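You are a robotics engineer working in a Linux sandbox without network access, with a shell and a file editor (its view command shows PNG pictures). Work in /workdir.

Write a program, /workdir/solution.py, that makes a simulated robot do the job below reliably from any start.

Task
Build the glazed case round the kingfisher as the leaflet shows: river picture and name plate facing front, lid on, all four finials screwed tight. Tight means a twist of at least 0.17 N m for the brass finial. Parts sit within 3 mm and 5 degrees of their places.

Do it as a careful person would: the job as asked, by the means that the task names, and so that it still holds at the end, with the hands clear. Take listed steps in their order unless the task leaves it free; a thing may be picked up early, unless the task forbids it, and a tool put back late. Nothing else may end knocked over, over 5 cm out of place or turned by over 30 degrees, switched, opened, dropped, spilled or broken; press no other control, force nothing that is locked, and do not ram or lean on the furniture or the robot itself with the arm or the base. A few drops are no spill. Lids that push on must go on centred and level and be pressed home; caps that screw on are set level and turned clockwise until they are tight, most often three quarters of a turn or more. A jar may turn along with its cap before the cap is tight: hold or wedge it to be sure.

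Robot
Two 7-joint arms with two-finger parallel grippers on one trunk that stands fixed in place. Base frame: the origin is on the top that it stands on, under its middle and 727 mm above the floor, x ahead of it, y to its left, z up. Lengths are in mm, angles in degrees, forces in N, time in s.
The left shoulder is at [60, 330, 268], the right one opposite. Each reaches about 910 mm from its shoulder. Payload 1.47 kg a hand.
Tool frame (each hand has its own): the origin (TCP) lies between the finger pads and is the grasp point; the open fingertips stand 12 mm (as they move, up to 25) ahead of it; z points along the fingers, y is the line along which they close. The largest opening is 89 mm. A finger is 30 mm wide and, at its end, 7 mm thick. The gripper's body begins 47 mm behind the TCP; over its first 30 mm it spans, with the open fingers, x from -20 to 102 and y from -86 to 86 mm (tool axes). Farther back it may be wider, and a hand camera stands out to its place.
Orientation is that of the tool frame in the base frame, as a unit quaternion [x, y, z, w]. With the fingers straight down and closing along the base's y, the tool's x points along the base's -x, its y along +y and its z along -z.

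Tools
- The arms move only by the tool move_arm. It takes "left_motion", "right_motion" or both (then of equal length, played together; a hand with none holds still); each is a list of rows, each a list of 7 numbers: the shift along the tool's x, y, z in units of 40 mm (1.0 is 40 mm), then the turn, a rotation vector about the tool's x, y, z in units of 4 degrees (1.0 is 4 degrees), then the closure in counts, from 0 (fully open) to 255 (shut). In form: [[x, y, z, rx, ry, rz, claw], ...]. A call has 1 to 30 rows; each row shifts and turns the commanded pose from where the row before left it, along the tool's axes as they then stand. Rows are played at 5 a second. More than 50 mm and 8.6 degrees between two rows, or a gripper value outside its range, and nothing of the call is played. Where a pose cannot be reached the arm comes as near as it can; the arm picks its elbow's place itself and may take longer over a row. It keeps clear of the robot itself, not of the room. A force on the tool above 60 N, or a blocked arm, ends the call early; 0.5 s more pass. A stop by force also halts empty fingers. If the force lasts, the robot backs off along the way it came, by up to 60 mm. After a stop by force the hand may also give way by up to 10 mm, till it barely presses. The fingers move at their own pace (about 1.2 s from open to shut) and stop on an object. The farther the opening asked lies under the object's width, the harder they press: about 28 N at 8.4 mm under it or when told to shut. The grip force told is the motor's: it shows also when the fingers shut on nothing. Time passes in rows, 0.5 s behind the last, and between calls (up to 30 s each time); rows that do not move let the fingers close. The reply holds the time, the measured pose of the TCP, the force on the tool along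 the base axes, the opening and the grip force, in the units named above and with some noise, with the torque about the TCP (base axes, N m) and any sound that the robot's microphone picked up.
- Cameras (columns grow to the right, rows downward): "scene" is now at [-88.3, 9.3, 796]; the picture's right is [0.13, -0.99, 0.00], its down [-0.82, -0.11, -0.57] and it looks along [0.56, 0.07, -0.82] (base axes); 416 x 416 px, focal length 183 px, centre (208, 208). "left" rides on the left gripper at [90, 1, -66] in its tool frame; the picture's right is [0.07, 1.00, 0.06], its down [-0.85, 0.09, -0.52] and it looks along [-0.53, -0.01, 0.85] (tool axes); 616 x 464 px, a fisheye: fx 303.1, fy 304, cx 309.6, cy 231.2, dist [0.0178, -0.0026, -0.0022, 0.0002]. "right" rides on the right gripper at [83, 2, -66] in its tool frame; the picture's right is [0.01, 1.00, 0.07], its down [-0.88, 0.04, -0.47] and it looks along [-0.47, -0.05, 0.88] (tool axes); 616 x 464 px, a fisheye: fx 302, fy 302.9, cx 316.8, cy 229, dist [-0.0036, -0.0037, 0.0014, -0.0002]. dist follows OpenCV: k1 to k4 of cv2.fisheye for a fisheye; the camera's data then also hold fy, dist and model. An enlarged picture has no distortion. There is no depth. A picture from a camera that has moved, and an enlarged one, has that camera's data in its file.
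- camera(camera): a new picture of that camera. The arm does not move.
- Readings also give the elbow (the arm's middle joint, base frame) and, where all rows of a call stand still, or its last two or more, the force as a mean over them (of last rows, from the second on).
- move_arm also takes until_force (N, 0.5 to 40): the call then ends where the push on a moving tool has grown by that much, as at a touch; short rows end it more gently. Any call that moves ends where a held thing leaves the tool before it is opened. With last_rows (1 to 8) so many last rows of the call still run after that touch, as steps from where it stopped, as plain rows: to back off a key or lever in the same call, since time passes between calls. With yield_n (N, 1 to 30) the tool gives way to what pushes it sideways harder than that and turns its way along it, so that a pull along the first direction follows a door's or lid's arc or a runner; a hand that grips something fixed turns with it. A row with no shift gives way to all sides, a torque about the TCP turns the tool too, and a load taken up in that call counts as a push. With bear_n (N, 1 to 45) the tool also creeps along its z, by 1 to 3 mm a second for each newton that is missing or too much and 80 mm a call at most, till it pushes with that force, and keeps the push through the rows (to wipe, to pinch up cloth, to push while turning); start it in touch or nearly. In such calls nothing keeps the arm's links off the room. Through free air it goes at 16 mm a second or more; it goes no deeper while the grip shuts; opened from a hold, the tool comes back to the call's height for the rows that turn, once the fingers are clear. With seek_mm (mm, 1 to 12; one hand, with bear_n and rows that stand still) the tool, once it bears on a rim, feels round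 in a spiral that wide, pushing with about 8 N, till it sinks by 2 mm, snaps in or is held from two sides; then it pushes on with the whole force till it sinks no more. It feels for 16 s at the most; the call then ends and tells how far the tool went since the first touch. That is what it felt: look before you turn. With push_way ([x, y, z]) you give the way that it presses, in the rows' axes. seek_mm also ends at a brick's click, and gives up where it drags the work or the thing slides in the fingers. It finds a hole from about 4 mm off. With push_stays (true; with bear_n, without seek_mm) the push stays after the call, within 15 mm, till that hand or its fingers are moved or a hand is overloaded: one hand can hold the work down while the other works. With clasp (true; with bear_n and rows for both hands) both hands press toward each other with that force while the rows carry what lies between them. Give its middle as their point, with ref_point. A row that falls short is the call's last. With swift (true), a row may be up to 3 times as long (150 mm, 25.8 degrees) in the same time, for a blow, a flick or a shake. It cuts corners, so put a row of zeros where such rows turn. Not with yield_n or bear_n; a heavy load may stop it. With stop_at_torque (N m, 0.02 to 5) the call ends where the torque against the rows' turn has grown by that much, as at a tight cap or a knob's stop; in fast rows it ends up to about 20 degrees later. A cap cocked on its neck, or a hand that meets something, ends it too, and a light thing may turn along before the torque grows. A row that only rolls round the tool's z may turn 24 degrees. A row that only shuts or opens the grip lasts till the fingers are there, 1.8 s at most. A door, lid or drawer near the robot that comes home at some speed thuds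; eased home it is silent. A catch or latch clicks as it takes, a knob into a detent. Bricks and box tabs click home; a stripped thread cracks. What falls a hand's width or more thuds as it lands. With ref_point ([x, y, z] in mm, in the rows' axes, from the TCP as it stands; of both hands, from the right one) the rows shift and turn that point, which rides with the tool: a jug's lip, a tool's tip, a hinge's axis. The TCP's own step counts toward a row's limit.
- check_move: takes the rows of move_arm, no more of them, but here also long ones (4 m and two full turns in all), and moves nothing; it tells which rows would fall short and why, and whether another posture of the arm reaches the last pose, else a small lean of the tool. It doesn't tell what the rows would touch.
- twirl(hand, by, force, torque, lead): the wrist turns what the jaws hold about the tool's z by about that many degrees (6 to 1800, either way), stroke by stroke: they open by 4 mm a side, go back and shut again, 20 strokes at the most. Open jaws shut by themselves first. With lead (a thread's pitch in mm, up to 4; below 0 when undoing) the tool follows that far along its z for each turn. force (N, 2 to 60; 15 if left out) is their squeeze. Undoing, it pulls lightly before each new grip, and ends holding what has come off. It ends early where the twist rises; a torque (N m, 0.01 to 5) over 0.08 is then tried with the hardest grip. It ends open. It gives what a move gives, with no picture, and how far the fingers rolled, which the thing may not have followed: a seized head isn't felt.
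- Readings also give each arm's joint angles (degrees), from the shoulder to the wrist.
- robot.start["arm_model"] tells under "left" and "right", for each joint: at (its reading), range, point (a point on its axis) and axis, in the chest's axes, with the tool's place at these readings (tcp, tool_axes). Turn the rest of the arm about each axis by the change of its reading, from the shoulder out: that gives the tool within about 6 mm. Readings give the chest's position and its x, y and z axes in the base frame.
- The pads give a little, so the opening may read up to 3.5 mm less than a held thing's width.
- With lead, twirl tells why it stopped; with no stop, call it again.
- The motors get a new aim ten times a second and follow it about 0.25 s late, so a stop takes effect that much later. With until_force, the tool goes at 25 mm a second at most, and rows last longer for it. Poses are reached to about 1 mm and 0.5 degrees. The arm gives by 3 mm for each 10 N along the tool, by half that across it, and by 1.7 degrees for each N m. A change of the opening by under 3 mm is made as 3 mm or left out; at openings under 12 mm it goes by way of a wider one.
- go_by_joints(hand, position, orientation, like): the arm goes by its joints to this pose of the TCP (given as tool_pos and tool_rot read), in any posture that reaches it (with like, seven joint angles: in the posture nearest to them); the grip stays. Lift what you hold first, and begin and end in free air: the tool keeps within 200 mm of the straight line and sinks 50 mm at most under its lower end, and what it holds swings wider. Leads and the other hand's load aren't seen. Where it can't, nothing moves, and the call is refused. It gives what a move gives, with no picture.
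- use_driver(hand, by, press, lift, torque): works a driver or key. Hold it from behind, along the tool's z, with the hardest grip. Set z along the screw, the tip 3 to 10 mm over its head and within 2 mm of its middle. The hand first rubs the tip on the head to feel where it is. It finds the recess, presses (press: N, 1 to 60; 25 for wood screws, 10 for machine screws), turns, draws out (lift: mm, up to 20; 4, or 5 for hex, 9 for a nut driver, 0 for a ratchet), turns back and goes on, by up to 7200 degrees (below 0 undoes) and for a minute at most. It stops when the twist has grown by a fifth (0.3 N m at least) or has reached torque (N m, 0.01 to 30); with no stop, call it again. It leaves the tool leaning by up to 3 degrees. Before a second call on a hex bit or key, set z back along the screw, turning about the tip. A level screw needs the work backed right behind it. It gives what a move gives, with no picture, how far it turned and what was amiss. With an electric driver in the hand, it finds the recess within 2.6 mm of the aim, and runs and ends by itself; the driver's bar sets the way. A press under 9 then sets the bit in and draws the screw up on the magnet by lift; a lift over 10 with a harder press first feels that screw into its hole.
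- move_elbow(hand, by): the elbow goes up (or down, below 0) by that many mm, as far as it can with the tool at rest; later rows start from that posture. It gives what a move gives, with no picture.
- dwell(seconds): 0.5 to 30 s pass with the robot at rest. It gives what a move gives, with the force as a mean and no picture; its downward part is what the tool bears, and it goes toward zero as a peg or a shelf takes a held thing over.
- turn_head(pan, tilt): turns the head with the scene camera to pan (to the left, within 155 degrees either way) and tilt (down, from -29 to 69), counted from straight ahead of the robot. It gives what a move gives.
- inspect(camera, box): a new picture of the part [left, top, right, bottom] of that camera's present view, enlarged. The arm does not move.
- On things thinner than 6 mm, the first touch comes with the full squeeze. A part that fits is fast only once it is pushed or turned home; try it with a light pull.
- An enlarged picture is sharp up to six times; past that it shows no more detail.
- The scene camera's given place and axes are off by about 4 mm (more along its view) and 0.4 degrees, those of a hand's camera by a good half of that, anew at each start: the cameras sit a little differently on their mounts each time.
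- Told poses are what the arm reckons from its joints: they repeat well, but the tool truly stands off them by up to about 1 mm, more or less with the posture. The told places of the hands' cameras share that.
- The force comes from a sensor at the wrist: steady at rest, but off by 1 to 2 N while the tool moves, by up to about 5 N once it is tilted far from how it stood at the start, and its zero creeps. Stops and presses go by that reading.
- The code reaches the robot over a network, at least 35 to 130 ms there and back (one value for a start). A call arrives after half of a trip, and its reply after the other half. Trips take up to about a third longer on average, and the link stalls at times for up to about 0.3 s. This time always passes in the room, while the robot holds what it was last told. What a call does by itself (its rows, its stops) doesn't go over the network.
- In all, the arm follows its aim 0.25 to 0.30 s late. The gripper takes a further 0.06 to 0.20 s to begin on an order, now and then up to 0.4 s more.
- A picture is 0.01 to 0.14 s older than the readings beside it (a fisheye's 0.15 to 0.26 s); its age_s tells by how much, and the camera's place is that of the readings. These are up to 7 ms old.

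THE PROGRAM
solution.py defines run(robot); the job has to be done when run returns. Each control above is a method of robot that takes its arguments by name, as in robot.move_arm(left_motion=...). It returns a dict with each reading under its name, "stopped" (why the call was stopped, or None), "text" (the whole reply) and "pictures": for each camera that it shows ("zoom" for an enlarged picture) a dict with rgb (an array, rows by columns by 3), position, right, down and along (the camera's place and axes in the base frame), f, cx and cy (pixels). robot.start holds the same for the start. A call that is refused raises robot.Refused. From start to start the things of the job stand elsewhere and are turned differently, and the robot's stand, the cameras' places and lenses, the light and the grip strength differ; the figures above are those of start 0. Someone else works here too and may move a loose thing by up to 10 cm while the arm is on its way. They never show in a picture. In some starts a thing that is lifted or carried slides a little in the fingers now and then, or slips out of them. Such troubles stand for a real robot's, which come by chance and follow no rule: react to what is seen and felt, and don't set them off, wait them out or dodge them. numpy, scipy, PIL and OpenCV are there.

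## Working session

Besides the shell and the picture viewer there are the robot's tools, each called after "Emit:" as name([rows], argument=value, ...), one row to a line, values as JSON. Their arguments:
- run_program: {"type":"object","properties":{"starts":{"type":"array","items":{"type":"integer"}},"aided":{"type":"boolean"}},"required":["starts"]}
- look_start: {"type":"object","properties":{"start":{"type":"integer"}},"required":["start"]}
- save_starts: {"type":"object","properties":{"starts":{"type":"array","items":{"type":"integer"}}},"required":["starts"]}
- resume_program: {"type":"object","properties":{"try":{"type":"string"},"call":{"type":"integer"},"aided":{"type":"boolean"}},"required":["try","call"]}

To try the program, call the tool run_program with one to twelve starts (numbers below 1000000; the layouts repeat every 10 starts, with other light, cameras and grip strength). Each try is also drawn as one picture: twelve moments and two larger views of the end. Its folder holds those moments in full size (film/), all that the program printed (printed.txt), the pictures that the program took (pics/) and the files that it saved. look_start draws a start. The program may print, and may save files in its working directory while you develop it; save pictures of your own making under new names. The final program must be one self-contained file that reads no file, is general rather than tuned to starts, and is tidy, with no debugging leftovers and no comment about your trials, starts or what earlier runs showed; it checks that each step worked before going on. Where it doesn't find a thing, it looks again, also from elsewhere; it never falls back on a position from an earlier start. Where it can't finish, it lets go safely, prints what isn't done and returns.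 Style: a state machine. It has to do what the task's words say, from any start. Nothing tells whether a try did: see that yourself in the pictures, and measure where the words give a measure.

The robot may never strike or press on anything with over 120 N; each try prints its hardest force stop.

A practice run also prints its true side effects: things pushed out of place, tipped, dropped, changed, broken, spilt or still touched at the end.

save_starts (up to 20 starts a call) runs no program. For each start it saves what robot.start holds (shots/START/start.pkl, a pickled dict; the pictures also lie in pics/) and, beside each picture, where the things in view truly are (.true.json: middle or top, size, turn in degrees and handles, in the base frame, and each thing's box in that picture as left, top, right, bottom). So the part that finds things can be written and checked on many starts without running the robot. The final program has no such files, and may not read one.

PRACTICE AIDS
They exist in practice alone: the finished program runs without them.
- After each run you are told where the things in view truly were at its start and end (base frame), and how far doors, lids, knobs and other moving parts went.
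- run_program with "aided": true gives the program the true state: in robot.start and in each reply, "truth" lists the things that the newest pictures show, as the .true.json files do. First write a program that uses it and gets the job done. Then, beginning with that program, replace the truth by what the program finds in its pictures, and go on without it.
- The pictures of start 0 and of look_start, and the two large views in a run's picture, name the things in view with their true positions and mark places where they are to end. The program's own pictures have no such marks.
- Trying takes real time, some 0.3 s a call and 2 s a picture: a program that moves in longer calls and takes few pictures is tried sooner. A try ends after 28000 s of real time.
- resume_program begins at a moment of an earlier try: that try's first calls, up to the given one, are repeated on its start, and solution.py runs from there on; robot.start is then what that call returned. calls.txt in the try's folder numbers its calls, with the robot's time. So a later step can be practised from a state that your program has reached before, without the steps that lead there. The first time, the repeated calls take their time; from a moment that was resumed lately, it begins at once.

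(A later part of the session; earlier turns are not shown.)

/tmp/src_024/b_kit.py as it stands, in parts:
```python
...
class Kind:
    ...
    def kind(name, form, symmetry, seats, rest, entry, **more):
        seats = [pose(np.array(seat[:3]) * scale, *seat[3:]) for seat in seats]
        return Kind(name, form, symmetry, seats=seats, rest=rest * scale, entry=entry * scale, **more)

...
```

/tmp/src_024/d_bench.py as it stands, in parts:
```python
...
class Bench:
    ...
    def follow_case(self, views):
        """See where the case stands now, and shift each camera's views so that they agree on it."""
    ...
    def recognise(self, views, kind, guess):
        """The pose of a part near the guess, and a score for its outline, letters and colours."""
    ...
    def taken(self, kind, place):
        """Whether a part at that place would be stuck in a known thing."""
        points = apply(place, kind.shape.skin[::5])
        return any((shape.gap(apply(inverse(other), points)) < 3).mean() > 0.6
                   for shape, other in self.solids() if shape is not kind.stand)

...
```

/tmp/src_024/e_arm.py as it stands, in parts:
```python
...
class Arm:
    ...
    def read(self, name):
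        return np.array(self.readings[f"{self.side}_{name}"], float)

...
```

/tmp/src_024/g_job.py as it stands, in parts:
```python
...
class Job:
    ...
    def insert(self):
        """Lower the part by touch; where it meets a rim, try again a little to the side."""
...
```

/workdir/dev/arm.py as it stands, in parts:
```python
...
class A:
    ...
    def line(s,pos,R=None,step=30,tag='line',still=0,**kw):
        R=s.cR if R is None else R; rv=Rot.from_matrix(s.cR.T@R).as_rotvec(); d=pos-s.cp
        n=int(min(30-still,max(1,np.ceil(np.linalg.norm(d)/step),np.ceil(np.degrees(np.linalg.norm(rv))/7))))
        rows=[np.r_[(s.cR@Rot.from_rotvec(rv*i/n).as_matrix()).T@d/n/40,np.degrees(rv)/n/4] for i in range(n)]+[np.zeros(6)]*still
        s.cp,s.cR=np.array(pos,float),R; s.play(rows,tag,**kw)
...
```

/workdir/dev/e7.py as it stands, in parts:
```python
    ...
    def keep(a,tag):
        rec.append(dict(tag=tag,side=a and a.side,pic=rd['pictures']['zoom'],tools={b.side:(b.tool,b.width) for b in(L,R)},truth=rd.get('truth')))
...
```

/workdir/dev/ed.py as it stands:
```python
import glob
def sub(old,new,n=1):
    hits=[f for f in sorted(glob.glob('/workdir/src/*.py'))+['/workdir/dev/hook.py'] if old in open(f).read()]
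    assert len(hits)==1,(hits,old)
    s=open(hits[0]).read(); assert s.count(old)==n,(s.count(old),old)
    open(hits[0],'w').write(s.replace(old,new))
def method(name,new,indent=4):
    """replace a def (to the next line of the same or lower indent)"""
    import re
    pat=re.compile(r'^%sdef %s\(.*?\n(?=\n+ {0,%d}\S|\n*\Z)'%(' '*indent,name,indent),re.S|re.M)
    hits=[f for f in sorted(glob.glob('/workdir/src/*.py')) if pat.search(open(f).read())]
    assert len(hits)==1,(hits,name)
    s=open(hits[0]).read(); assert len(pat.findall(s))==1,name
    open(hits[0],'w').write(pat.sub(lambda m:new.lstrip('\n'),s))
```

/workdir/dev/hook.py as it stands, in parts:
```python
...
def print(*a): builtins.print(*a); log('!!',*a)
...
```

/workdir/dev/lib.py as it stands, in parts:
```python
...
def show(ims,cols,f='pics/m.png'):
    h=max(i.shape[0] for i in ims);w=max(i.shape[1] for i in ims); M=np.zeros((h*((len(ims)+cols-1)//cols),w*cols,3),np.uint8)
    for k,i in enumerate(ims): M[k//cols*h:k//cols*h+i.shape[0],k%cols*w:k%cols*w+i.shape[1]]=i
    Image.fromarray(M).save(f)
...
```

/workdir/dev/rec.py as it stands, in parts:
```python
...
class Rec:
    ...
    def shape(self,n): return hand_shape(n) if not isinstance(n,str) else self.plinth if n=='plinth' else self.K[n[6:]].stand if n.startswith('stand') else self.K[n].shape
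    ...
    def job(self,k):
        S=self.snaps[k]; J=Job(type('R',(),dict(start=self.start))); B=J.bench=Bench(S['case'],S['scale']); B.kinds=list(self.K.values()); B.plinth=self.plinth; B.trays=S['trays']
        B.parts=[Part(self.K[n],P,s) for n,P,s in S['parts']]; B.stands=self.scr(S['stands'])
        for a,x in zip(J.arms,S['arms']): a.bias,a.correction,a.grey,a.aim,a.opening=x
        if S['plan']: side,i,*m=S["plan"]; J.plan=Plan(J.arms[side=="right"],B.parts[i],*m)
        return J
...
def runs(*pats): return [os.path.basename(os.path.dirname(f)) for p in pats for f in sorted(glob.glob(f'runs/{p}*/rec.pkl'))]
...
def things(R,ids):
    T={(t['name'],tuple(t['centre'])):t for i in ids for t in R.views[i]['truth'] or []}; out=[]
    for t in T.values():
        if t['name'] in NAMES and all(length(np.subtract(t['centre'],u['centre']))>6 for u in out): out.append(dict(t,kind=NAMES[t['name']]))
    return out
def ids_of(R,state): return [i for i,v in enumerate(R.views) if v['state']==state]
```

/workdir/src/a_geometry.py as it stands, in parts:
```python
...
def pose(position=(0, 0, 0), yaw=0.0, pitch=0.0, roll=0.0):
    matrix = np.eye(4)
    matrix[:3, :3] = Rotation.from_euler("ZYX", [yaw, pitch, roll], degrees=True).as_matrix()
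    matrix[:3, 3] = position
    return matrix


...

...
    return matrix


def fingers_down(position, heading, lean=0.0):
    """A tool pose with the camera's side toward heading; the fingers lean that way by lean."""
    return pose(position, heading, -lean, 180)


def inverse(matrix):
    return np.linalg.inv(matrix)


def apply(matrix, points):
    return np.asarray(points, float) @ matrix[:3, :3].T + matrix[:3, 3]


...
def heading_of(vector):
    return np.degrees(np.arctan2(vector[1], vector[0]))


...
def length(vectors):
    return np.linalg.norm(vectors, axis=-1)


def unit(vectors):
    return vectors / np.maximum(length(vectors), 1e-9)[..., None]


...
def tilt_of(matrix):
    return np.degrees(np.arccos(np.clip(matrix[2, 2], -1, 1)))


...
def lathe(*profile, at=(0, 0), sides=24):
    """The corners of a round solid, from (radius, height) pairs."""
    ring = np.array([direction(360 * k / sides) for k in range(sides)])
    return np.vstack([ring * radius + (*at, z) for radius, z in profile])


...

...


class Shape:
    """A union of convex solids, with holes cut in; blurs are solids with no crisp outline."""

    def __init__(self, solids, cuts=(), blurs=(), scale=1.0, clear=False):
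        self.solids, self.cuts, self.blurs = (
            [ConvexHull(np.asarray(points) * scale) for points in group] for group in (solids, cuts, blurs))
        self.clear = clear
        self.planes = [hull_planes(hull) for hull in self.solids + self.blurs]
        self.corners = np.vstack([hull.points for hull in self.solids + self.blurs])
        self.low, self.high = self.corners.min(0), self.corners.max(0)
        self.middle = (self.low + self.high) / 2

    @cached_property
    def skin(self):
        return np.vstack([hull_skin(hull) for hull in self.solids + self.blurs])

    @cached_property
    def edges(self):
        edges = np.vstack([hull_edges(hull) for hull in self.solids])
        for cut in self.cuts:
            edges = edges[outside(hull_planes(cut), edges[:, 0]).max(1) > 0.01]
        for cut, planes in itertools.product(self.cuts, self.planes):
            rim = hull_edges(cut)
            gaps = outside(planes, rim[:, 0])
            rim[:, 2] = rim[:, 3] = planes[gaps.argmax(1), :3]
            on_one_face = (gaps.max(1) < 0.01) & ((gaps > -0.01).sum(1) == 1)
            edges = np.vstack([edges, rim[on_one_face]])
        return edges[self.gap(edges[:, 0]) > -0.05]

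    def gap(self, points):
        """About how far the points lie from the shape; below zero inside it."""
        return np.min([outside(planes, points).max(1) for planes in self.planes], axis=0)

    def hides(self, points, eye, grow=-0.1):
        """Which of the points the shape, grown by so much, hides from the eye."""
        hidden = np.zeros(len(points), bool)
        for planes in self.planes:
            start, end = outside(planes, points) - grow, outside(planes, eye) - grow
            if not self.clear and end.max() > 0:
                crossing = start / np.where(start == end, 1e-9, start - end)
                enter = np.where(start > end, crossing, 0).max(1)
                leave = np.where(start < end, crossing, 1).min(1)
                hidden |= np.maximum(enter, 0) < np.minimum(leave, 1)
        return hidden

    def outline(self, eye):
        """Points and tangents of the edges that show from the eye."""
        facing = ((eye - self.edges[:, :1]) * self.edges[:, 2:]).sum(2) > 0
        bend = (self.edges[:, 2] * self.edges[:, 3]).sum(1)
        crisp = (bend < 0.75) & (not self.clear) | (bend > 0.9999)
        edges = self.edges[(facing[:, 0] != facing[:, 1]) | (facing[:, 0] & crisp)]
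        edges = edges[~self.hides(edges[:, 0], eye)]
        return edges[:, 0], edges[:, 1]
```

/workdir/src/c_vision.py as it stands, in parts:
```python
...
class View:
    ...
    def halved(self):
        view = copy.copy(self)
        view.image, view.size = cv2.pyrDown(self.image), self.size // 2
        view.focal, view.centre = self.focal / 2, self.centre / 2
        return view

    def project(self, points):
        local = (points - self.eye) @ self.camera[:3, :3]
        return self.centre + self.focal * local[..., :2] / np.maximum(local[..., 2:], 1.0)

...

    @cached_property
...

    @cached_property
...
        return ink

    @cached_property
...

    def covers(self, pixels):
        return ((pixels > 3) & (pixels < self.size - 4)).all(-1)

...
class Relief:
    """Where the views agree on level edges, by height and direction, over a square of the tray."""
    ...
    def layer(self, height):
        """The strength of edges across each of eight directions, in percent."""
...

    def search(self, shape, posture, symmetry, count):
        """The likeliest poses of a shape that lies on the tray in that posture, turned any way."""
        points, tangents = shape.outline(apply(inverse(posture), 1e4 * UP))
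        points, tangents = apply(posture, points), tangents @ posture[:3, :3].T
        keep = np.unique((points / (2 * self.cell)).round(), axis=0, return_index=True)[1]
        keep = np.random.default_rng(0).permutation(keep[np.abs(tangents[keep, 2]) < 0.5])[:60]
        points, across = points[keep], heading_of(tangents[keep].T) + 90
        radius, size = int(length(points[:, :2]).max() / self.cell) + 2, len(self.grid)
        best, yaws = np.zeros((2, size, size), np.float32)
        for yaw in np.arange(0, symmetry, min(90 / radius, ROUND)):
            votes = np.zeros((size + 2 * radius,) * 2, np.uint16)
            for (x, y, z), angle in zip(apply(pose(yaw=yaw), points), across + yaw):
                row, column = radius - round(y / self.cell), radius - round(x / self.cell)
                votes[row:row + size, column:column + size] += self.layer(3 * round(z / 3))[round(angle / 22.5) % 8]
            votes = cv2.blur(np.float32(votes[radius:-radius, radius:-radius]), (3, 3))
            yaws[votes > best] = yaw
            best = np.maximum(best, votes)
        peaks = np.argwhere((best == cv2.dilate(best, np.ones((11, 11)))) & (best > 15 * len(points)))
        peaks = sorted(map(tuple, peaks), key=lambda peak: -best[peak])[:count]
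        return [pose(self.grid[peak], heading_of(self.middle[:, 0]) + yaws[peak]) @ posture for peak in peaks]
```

View /tmp/o.png

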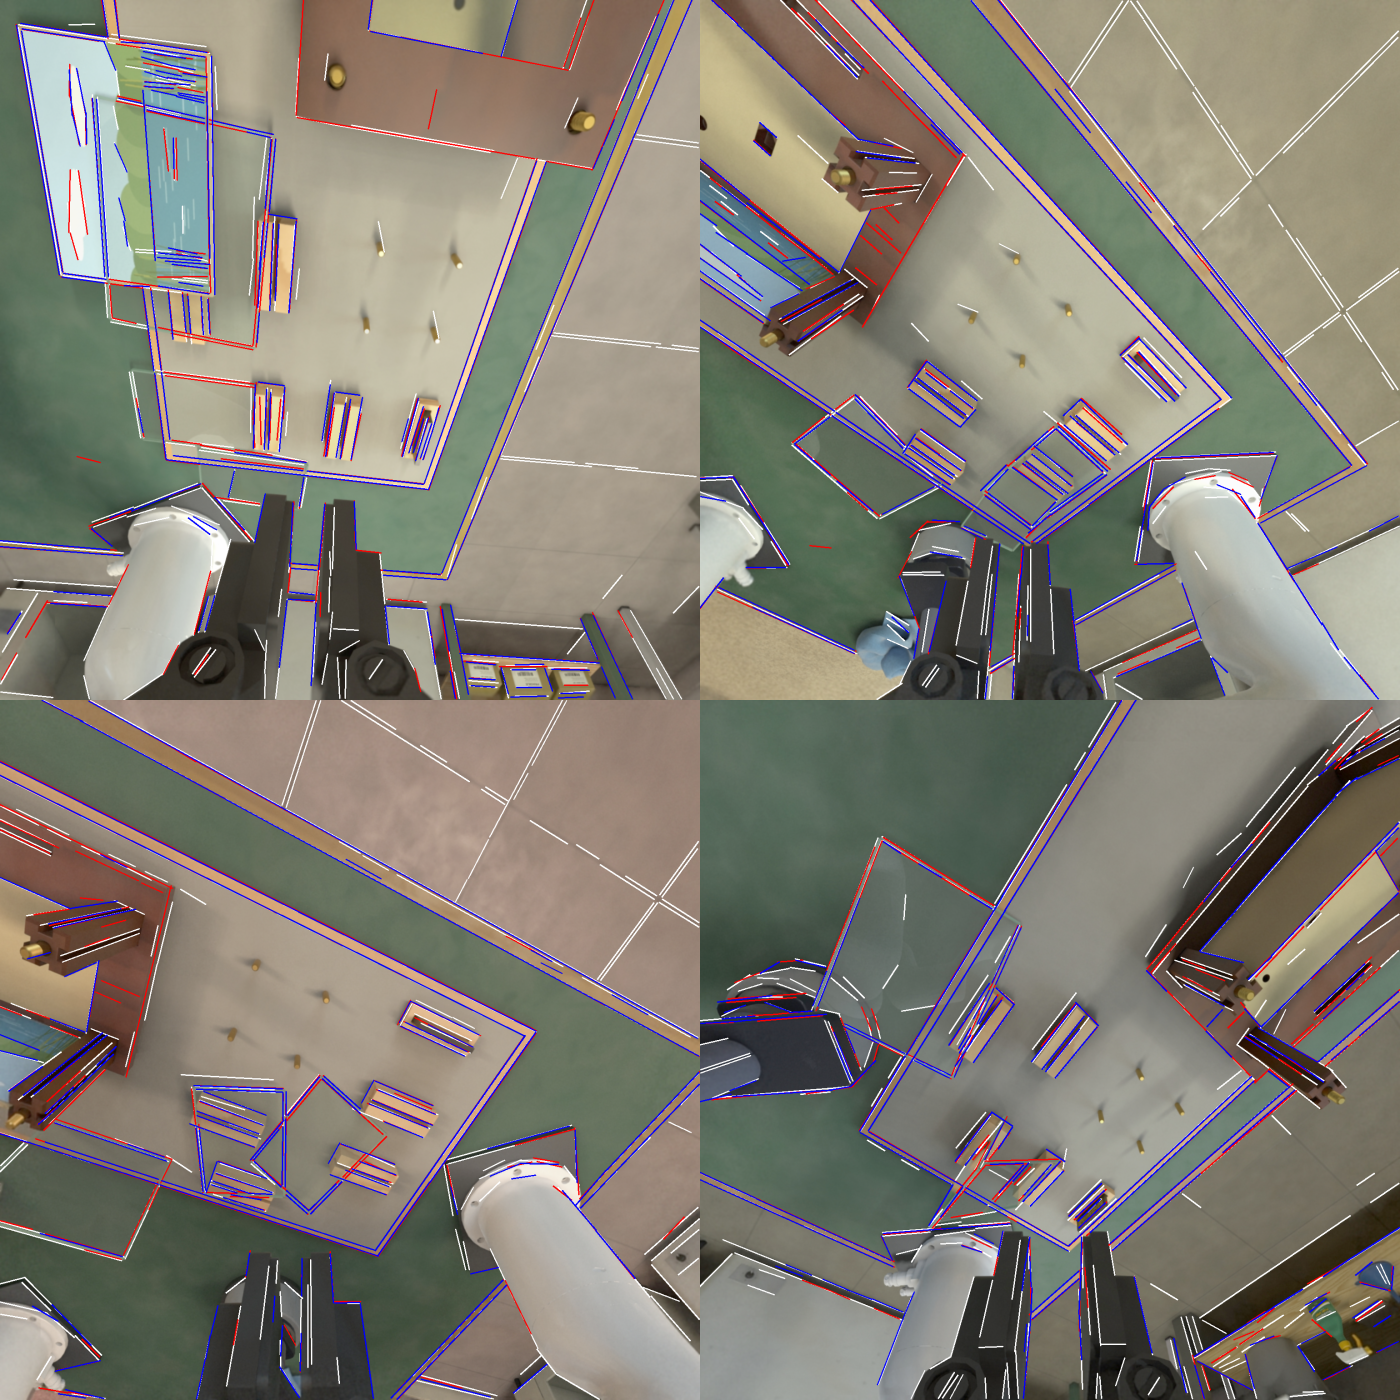

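```bash
cd /workdir && python - <<'E'
exec(open('dev/ed.py').read())
sub('''    def covers(self, pixels):''','''    def rays(self, pixels):
        return unit(np.insert((pixels - self.centre) / self.focal, 2, 1, axis=-1)) @ self.camera[:3, :3].T

    @cached_property
    def lines(self):
        """Both ends of each long straight edge."""
        red, green, _ = np.moveaxis(self.halved().image, 2, 0)
        detector = cv2.createLineSegmentDetector(quant=1.0)
        found = [detector.detect(np.uint8(255 * layer.clip(0, 1)))[0] for layer in (green, 0.5 + 3 * (green - red))]
        lines = 2 * np.vstack([np.reshape(() if ends is None else ends, (-1, 2, 2)) for ends in found])
        return lines[length(lines[:, 1] - lines[:, 0]) > 0.04 * self.focal]

    @cached_property
    def ink(self):
        """For each of eight directions, the pixels near a long straight edge."""
        ink = np.zeros((8, *self.size[::-1]), np.uint8)
        for (a, b), nearest in itertools.product(self.lines, (np.floor, np.ceil)):
            cv2.line(ink[int(nearest(heading_of(b - a) / 22.5)) % 8], np.int32(a), np.int32(b), 1, 9)
        return ink

    @cached_property
    def angles(self):
        """Where two long straight edges meet: the normals of the planes through the eye and each of them."""
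        near, far = np.moveaxis(self.rays(np.r_[self.lines, self.lines[:, ::-1]]), 1, 0)
        normals = unit(np.cross(near, far))
        pairs = np.argwhere((length(near[:, None] - near) < 0.03) & (np.abs(normals @ normals.T) < 0.95))
        return normals[pairs]

    def covers(self, pixels):''')
sub('''    def search(self, shape, posture, symmetry, count):''','''    @cached_property
    def corners(self):
        """Frames in the right angles that two views agree on, with x and z along the edges."""
        frames = []
        for a, b in itertools.combinations(self.views, 2):
            rays = [unit(np.cross(view.angles[:, 0], view.angles[:, 1])) for view in (a, b)]
            for ray, normals in zip(rays[0], a.angles):
                across = unit(np.cross(ray, rays[1]))
                for k in np.flatnonzero(np.abs(across @ (b.eye - a.eye)) < 2.5):
                    plane = np.cross(across[k], rays[1][k])
                    point = a.eye + ray * ((b.eye - a.eye) @ plane) / (ray @ plane)
                    x, z = (edge * np.sign(np.cross(point - a.eye, edge) @ normal)
                            for edge, normal in zip(unit(np.cross(normals, b.angles[k])), normals))
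                    if abs(x @ z) < 0.12 and -15 < point[2] - self.middle[2, 3] < 300:
                        frames.append(frame_of(point, unit(np.cross(z, x)), z))
        return np.reshape(frames, (-1, 4, 4))

    def sheets(self, shape):
        """Poses of a pane that has a corner in such an angle and most of its rim on edges, the likeliest first."""
        places = self.corners @ pose((shape.high[0], 0, 0))
        rim = rim_of(shape, 10) @ places[:, :3, :3].transpose(0, 2, 1) + places[:, None, :3, 3]
        hits = seen = 0
        for view in self.views:
            pixels = view.project(rim)
            ways = np.int32(np.round(heading_of((np.roll(pixels, -1, 1) - pixels).T) / 22.5)) % 8
            columns, rows = np.int32(pixels.clip(0, view.size - 1)).T
            hits, seen = hits + view.ink[ways, rows, columns].T * view.covers(pixels), seen + view.covers(pixels)
        scores, middles = (hits / np.maximum(seen, 2)).mean(1), rim.mean(1)
        while scores.max(initial=0) > 0.3:
            yield places[best := scores.argmax()]
            scores[length(middles - middles[best]) < 10] = 0

    def search(self, shape, posture, symmetry, count):''')
sub('''def fingers_down(''','''def frame_of(position, y, z):
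    matrix = pose(position)
    matrix[:3, :3] = np.c_[np.cross(y, z), y, z]
    return matrix


def fingers_down(''')
sub('''class Shape:
''','''def rim_of(shape, count):
    """So many points on each edge of an upright sheet, in their order round it."""
    corners = shape.high * np.array([(-1, 0, 0), (1, 0, 0), (1, 0, 1), (-1, 0, 1)])
    return np.vstack([np.linspace(a, b, count, endpoint=False) for a, b in zip(corners, np.roll(corners, -1, 0))])


class Shape:
''')
E
cat > dev/sheet_test.py <<'E'
exec(open('dev/rec.py').read())
for n in runs(*sys.argv[1:]):
    R=Rec(n); ids=ids_of(R,'survey')[-12:]; J=R.job(len(R.snaps)-1); B=J.bench; V=[R.view(i) for i in ids]; B.follow_case(V[8:])
    B.parts=[p for p in B.parts if p.seat is not None or p.kind.shape.high[1]>2]
    T=[t for t in things(R,ids) if ('pane' in t['kind'] or 'back' in t['kind']) and not(t['tilt']<3 and t['centre'][2]>90)]
    RL=[Relief(V[4*j:4*j+4],B.trays[t],220) for j,t in enumerate((0,2,1))]; t0=time.time(); print(n,[len(r.corners) for r in RL],'%.0fs'%(time.time()-t0)); keep=[]
    for nm in('backdrop','wide pane','narrow pane'):
        K=R.K[nm]; F=[]
        for r in RL:
            for rank,g in enumerate(itertools.islice((g for g in itertools.islice(r.sheets(K.shape),30) if not B.taken(K,g)),8)):
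                P,q=B.recognise(r.views,K,g); F.append((q,rank,P))
        F.sort(key=lambda f:-f[0]); d=lambda P,t: length(apply(P,K.shape.middle)-t['centre'])
        s=''
        for t in T:
            if t['kind']==nm:
                m=[f for f in F if d(f[2],t)<8]; s+=' [t%d '%t['tilt']+('q%.2f r%d d%.1f t%.0f]'%(m[0][0],min(f[1] for f in m),d(m[0][2],t),tilt_of(m[0][2])) if m else 'MISS]')
                if m: keep.append((nm,m[0][2]))
        print('  ',nm,s,'false',[round(float(f[0]),2) for f in F if all(d(f[2],t)>8 for t in T if t['kind']==nm)][:3],flush=True)
    pickle.dump(keep,open(f'/tmp/sheets_{n}.pkl','wb'))
E
(timeout 550 python dev/sheet_test.py 024_start7 025_start4 > /tmp/r1.txt 2>&1 & timeout 550 python dev/sheet_test.py 025_start5 025_start6 > /tmp/r2.txt 2>&1; wait); cat /tmp/r1.txt /tmp/r2.txt
```

```text
024_start7 [43772, 48654, 78250] 87s
   backdrop  false [0.63, 0.62, 0.54]
   wide pane  [t16 q0.89 r0 d0.4 t16] false [0.62, 0.6, 0.6]
   narrow pane  [t4 q0.85 r2 d1.1 t176] [t4 q0.80 r2 d1.4 t176] false [0.75, 0.66, 0.6]
025_start40 [70156, 180132, 121748] 164s
   backdrop  [t93 q0.79 r0 d1.7 t92] false [0.73, 0.73, 0.56]
   wide pane  [t93 q0.79 r1 d2.0 t87] false [0.82, 0.59, 0.54]
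   narrow pane  [t90 q0.77 r0 d1.8 t90] [t90 q0.70 r2 d2.6 t89] false [0.68, 0.55, 0.5]
025_start41 [104168, 105634, 133704] 199s
   backdrop  false [0.69, 0.68, 0.68]
   wide pane  [t89 q0.88 r0 d1.3 t89] false [0.61, 0.6, 0.57]
   narrow pane  [t102 q0.75 r2 d0.4 t103] [t96 q0.77 r0 d0.4 t96] false [0.62, 0.62, 0.55]
025_start57 [51652, 98190, 110548] 140s
   backdrop  false [0.72, 0.57, 0.57]
   wide pane  [t94 q0.90 r0 d0.9 t85] false [0.74, 0.63, 0.58]
   narrow pane  [t90 q0.88 r1 d1.0 t90] [t90 q0.88 r0 d0.8 t90] false [0.53, 0.53, 0.5]
025_start58 [76482, 61016, 91398] 133s
   backdrop  false [0.6, 0.59, 0.58]
   wide pane  [t90 q0.87 r0 d1.5 t90] false [0.7, 0.69, 0.66]
   narrow pane  [t90 q0.76 r1 d1.6 t90] [t90 q0.88 r0 d0.5 t90] false [0.66, 0.65, 0.54]
025_start61 [64930, 77252, 107896] 135s
   backdrop  [t94 q0.72 r0 d1.4 t94] false [0.76, 0.66, 0.6]
   wide pane  [t106 q0.77 r1 d0.7 t105] false [0.75, 0.7, 0.7]
   narrow pane  [t90 q0.88 r0 d1.9 t90] [t90 q0.88 r0 d1.2 t90] false [0.53, 0.52, 0.47]
```

```bash
cd /workdir && python - <<'E'
exec(open('dev/ed.py').read())
sub('''        return normals[pairs]
''','''        return normals[pairs][np.unique((normals[pairs] / 0.05).round(), axis=0, return_index=True)[1]]
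''')
sub('''        return lines[length(lines[:, 1] - lines[:, 0]) > 0.04 * self.focal]
''','''        spans = length(lines[:, 1] - lines[:, 0])
        return lines[np.argsort(-spans)[:np.sum(spans > 0.05 * self.focal)]]
''')
method('corners','''
    def corners(self):
        """Frames in the right angles that two views agree on, with x and z along the edges."""
        frames = []
        for a, b in itertools.combinations(self.views, 2):
            rays = [unit(np.cross(view.angles[:, 0], view.angles[:, 1])) for view in (a, b)]
            across = unit(np.cross(rays[0][:, None], rays[1]))
            i, k = np.nonzero(np.abs(across @ (b.eye - a.eye)) < 2.5)
            planes = np.cross(across[i, k], rays[1][k])
            sights = rays[0][i] * (planes @ (b.eye - a.eye) / (planes * rays[0][i]).sum(1))[:, None]
            edges = unit(np.cross(a.angles[i], b.angles[k]))
            edges *= np.sign((np.cross(sights[:, None], edges) * a.angles[i]).sum(2, keepdims=True))
            frames += [frame_of(point, unit(np.cross(z, x)), z) for point, (x, z) in zip(a.eye + sights, edges)
                       if abs(x @ z) < 0.1 and -15 < point[2] - self.middle[2, 3] < 300]
        return np.reshape(frames, (-1, 4, 4))
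''')
E
sed -i 's/yield places\[best := scores.argmax()\]/yield places[best := scores.argmax()]/' src/d_bench.py
python - <<'E'
s=open('/workdir/dev/sheet_test.py').read()
s=s.replace("for rank,g in enumerate(itertools.islice((g for g in itertools.islice(r.sheets(K.shape),30) if not B.taken(K,g)),8)):","G=r.sheets(K.shape)\n            for rank,g in enumerate(itertools.islice((g for g in itertools.islice(G,30) if not B.taken(K,g)),4)):")
s=s.replace("F.append((q,rank,P))","F.append((q,rank,P,G.gi_frame.f_locals['scores'].max()))")
s=s.replace("'q%.2f r%d d%.1f t%.0f]'%(m[0][0],","'q%.2f ink%.2f r%d d%.1f t%.0f]'%(m[0][0],max(f[3] for f in m),")
s=s.replace("[round(float(f[0]),2) for f in F if all(d(f[2],t)>8 for t in T if t['kind']==nm)][:3]","['%.2f/%.2f%s'%(f[0],f[3],np.round(apply(inverse(B.case)@f[2],K.shape.middle)).astype(int).tolist()) for f in F if all(d(f[2],t)>8 for t in T) and not B.taken(K,f[2])][:2]")
open('/workdir/dev/sheet_test.py','w').write(s)
E
(timeout 570 python dev/sheet_test.py 024_start7 025_start4 > /tmp/r1.txt 2>&1 & timeout 570 python dev/sheet_test.py 025_start5 025_start6 > /tmp/r2.txt 2>&1; wait); cat /tmp/r1.txt /tmp/r2.txt
```

```text
024_start7 [3328, 3140, 6096] 3s
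   backdrop  false ['0.43/0.61[1, 61, 94]', '0.37/0.61[-165, 163, 61]']
   wide pane  [t16 q0.82 ink0.79 r0 d1.0 t164] false ['0.64/0.61[-164, 163, 61]', '0.60/0.61[1, 61, 93]']
   narrow pane  [t4 q0.85 ink0.71 r3 d1.1 t176] [t4 q0.80 ink0.71 r2 d1.4 t176] false ['0.72/0.66[-158, 160, 91]', '0.60/0.74[-202, 160, 84]']
025_start40 [4954, 9824, 5794] 2s
   backdrop  [t93 q0.80 ink0.94 r0 d1.7 t92] false ['0.32/0.57[233, 307, 64]', '0.19/0.69[334, 311, 54]']
   wide pane  [t93 q0.78 ink0.92 r1 d1.9 t87] false ['0.27/0.57[233, 306, 65]', '0.24/0.69[330, 316, 55]']
   narrow pane  [t90 q0.75 ink0.89 r0 d2.0 t90] [t90 q0.70 ink0.78 r3 d2.6 t89] false ['0.67/0.86[-352, 134, 0]', '0.54/0.72[461, -35, -3]']
025_start41 [6394, 6963, 10039] 4s
   backdrop  false ['0.58/0.66[7, 40, 81]', '0.54/0.67[-357, 38, -23]']
   wide pane  [t89 q0.88 ink0.96 r0 d1.3 t89] false ['0.60/0.69[0, 63, 99]', '0.55/0.66[4, 41, 80]']
   narrow pane  [t102 q0.75 ink0.82 r1 d2.2 t102] [t96 q0.77 ink0.80 r2 d0.4 t96] false ['0.55/0.72[-260, 36, 25]', '0.48/0.73[-377, 144, 2]']
025_start43 [2124, 7694, 8864] 3s
   backdrop  [t40 q0.88 ink0.90 r0 d1.2 t140] false ['0.45/0.63[97, 306, 68]', '0.35/0.63[-9, 64, 111]']
   wide pane  [t5 q0.50 ink0.63 r2 d2.2 t175] false ['0.55/0.63[-10, 65, 102]', '0.54/0.64[506, -50, -5]']
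   narrow pane  [t103 MISS] [t88 q0.88 ink0.94 r0 d1.6 t88] false ['0.46/0.71[-366, 147, 21]', '0.40/0.61[95, 11, 97]']
025_start49 [5598, 4869, 9007] 3s
   backdrop  [t111 q0.78 ink0.98 r0 d1.8 t111] false ['0.57/0.61[149, 272, 53]', '0.41/0.62[-29, 92, 62]']
   wide pane  [t90 q0.80 ink0.88 r1 d0.7 t90] false ['0.77/0.61[149, 272, 53]', '0.66/0.62[-30, 92, 62]']
   narrow pane  [t90 MISS] [t90 q0.74 ink0.95 r0 d0.9 t90] false ['0.60/0.74[-42, 93, 103]', '0.56/0.62[159, 260, 38]']
025_start57 [3971, 6045, 8189] 3s
   backdrop  false ['0.37/0.76[274, 124, 12]', '0.34/0.74[229, 124, 11]']
   wide pane  [t94 q0.89 ink0.89 r0 d1.0 t86] false ['0.50/0.70[-365, 8, -5]', '0.45/0.75[-364, 161, 2]']
   narrow pane  [t90 q0.88 ink0.85 r1 d1.0 t90] [t90 q0.89 ink0.97 r0 d0.5 t90] false ['0.53/0.76[17, -43, 74]', '0.49/0.70[-1, -42, 70]']
025_start58 [4916, 3167, 5414] 3s
   backdrop  false ['0.58/0.65[60, 293, 50]', '0.47/0.69[158, 281, 56]']
   wide pane  [t90 q0.86 ink0.88 r0 d1.8 t90] false ['0.64/0.69[158, 282, 55]', '0.62/0.63[171, 282, 55]']
   narrow pane  [t90 q0.86 ink0.90 r1 d1.0 t90] [t90 q0.87 ink0.95 r0 d0.7 t90] false ['0.66/0.66[176, 278, 53]', '0.65/0.71[-95, 157, 102]']
025_start61 [4627, 4448, 7851] 3s
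   backdrop  [t94 q0.68 ink0.91 r0 d1.0 t87] false ['0.48/0.59[91, 3, 93]', '0.30/0.56[129, 285, 66]']
   wide pane  [t106 q0.77 ink0.75 r2 d0.7 t105] false ['0.57/0.56[132, 288, 64]', '0.47/0.66[-506, 166, -2]']
   narrow pane  [t90 q0.88 ink0.97 r0 d1.9 t90] [t90 q0.88 ink0.96 r0 d1.2 t90] false ['0.54/0.78[-363, 82, 12]', '0.47/0.73[-175, 247, -2]']
025_start65 [3693, 4565, 6810] 3s
   backdrop  false ['0.47/0.77[274, 124, 12]', '0.45/0.77[211, 322, 53]']
   wide pane  [t93 q0.90 ink0.82 r0 d2.3 t87] false ['0.58/0.71[115, 294, 56]', '0.58/0.67[111, 293, 56]']
   narrow pane  [t5 q0.71 ink0.63 r3 d0.6 t175] [t43 q0.80 ink0.92 r0 d0.6 t137] false ['0.55/0.69[117, 283, 38]', '0.54/0.67[-8, -49, 123]']
```

```bash
cd /workdir && cat > /tmp/a.py <<'E'
exec(open('dev/rec.py').read())
ims=[]
R=Rec('025_start65'); J=R.job(0); print([a.chain.shoulder for a in J.arms],J.bench.floor)
for i in ids_of(R,'survey')[-12:][4:12]:
    v=R.view(i); im=np.uint8(np.clip(v.image*255,0,255))
    if not v.covers(v.project(np.array([0,0,30.]))): continue
    for z,c in((-5,(255,0,0)),(55,(255,255,0)),(150,(0,255,255))):
        for p in v.project(lathe((55,z),(0,z),sides=36)): cv2.circle(im,tuple(map(int,p)),3,c,-1)
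    for z,c in((-5,(255,0,0)),(150,(0,255,255))):
        for p in v.project(lathe((63,z),(0,z),sides=36,at=(60,-330))): cv2.circle(im,tuple(map(int,p)),3,c,-1)
    ims.append(cv2.resize(im,(600,600),interpolation=cv2.INTER_AREA))
show(ims[:3],3,'/tmp/o.png')
E
python /tmp/a.py
```

```text
[array([ 59.8, 330.1, 268. ]), array([  59.8, -329.9,  268. ])] 4.746188327073272
```

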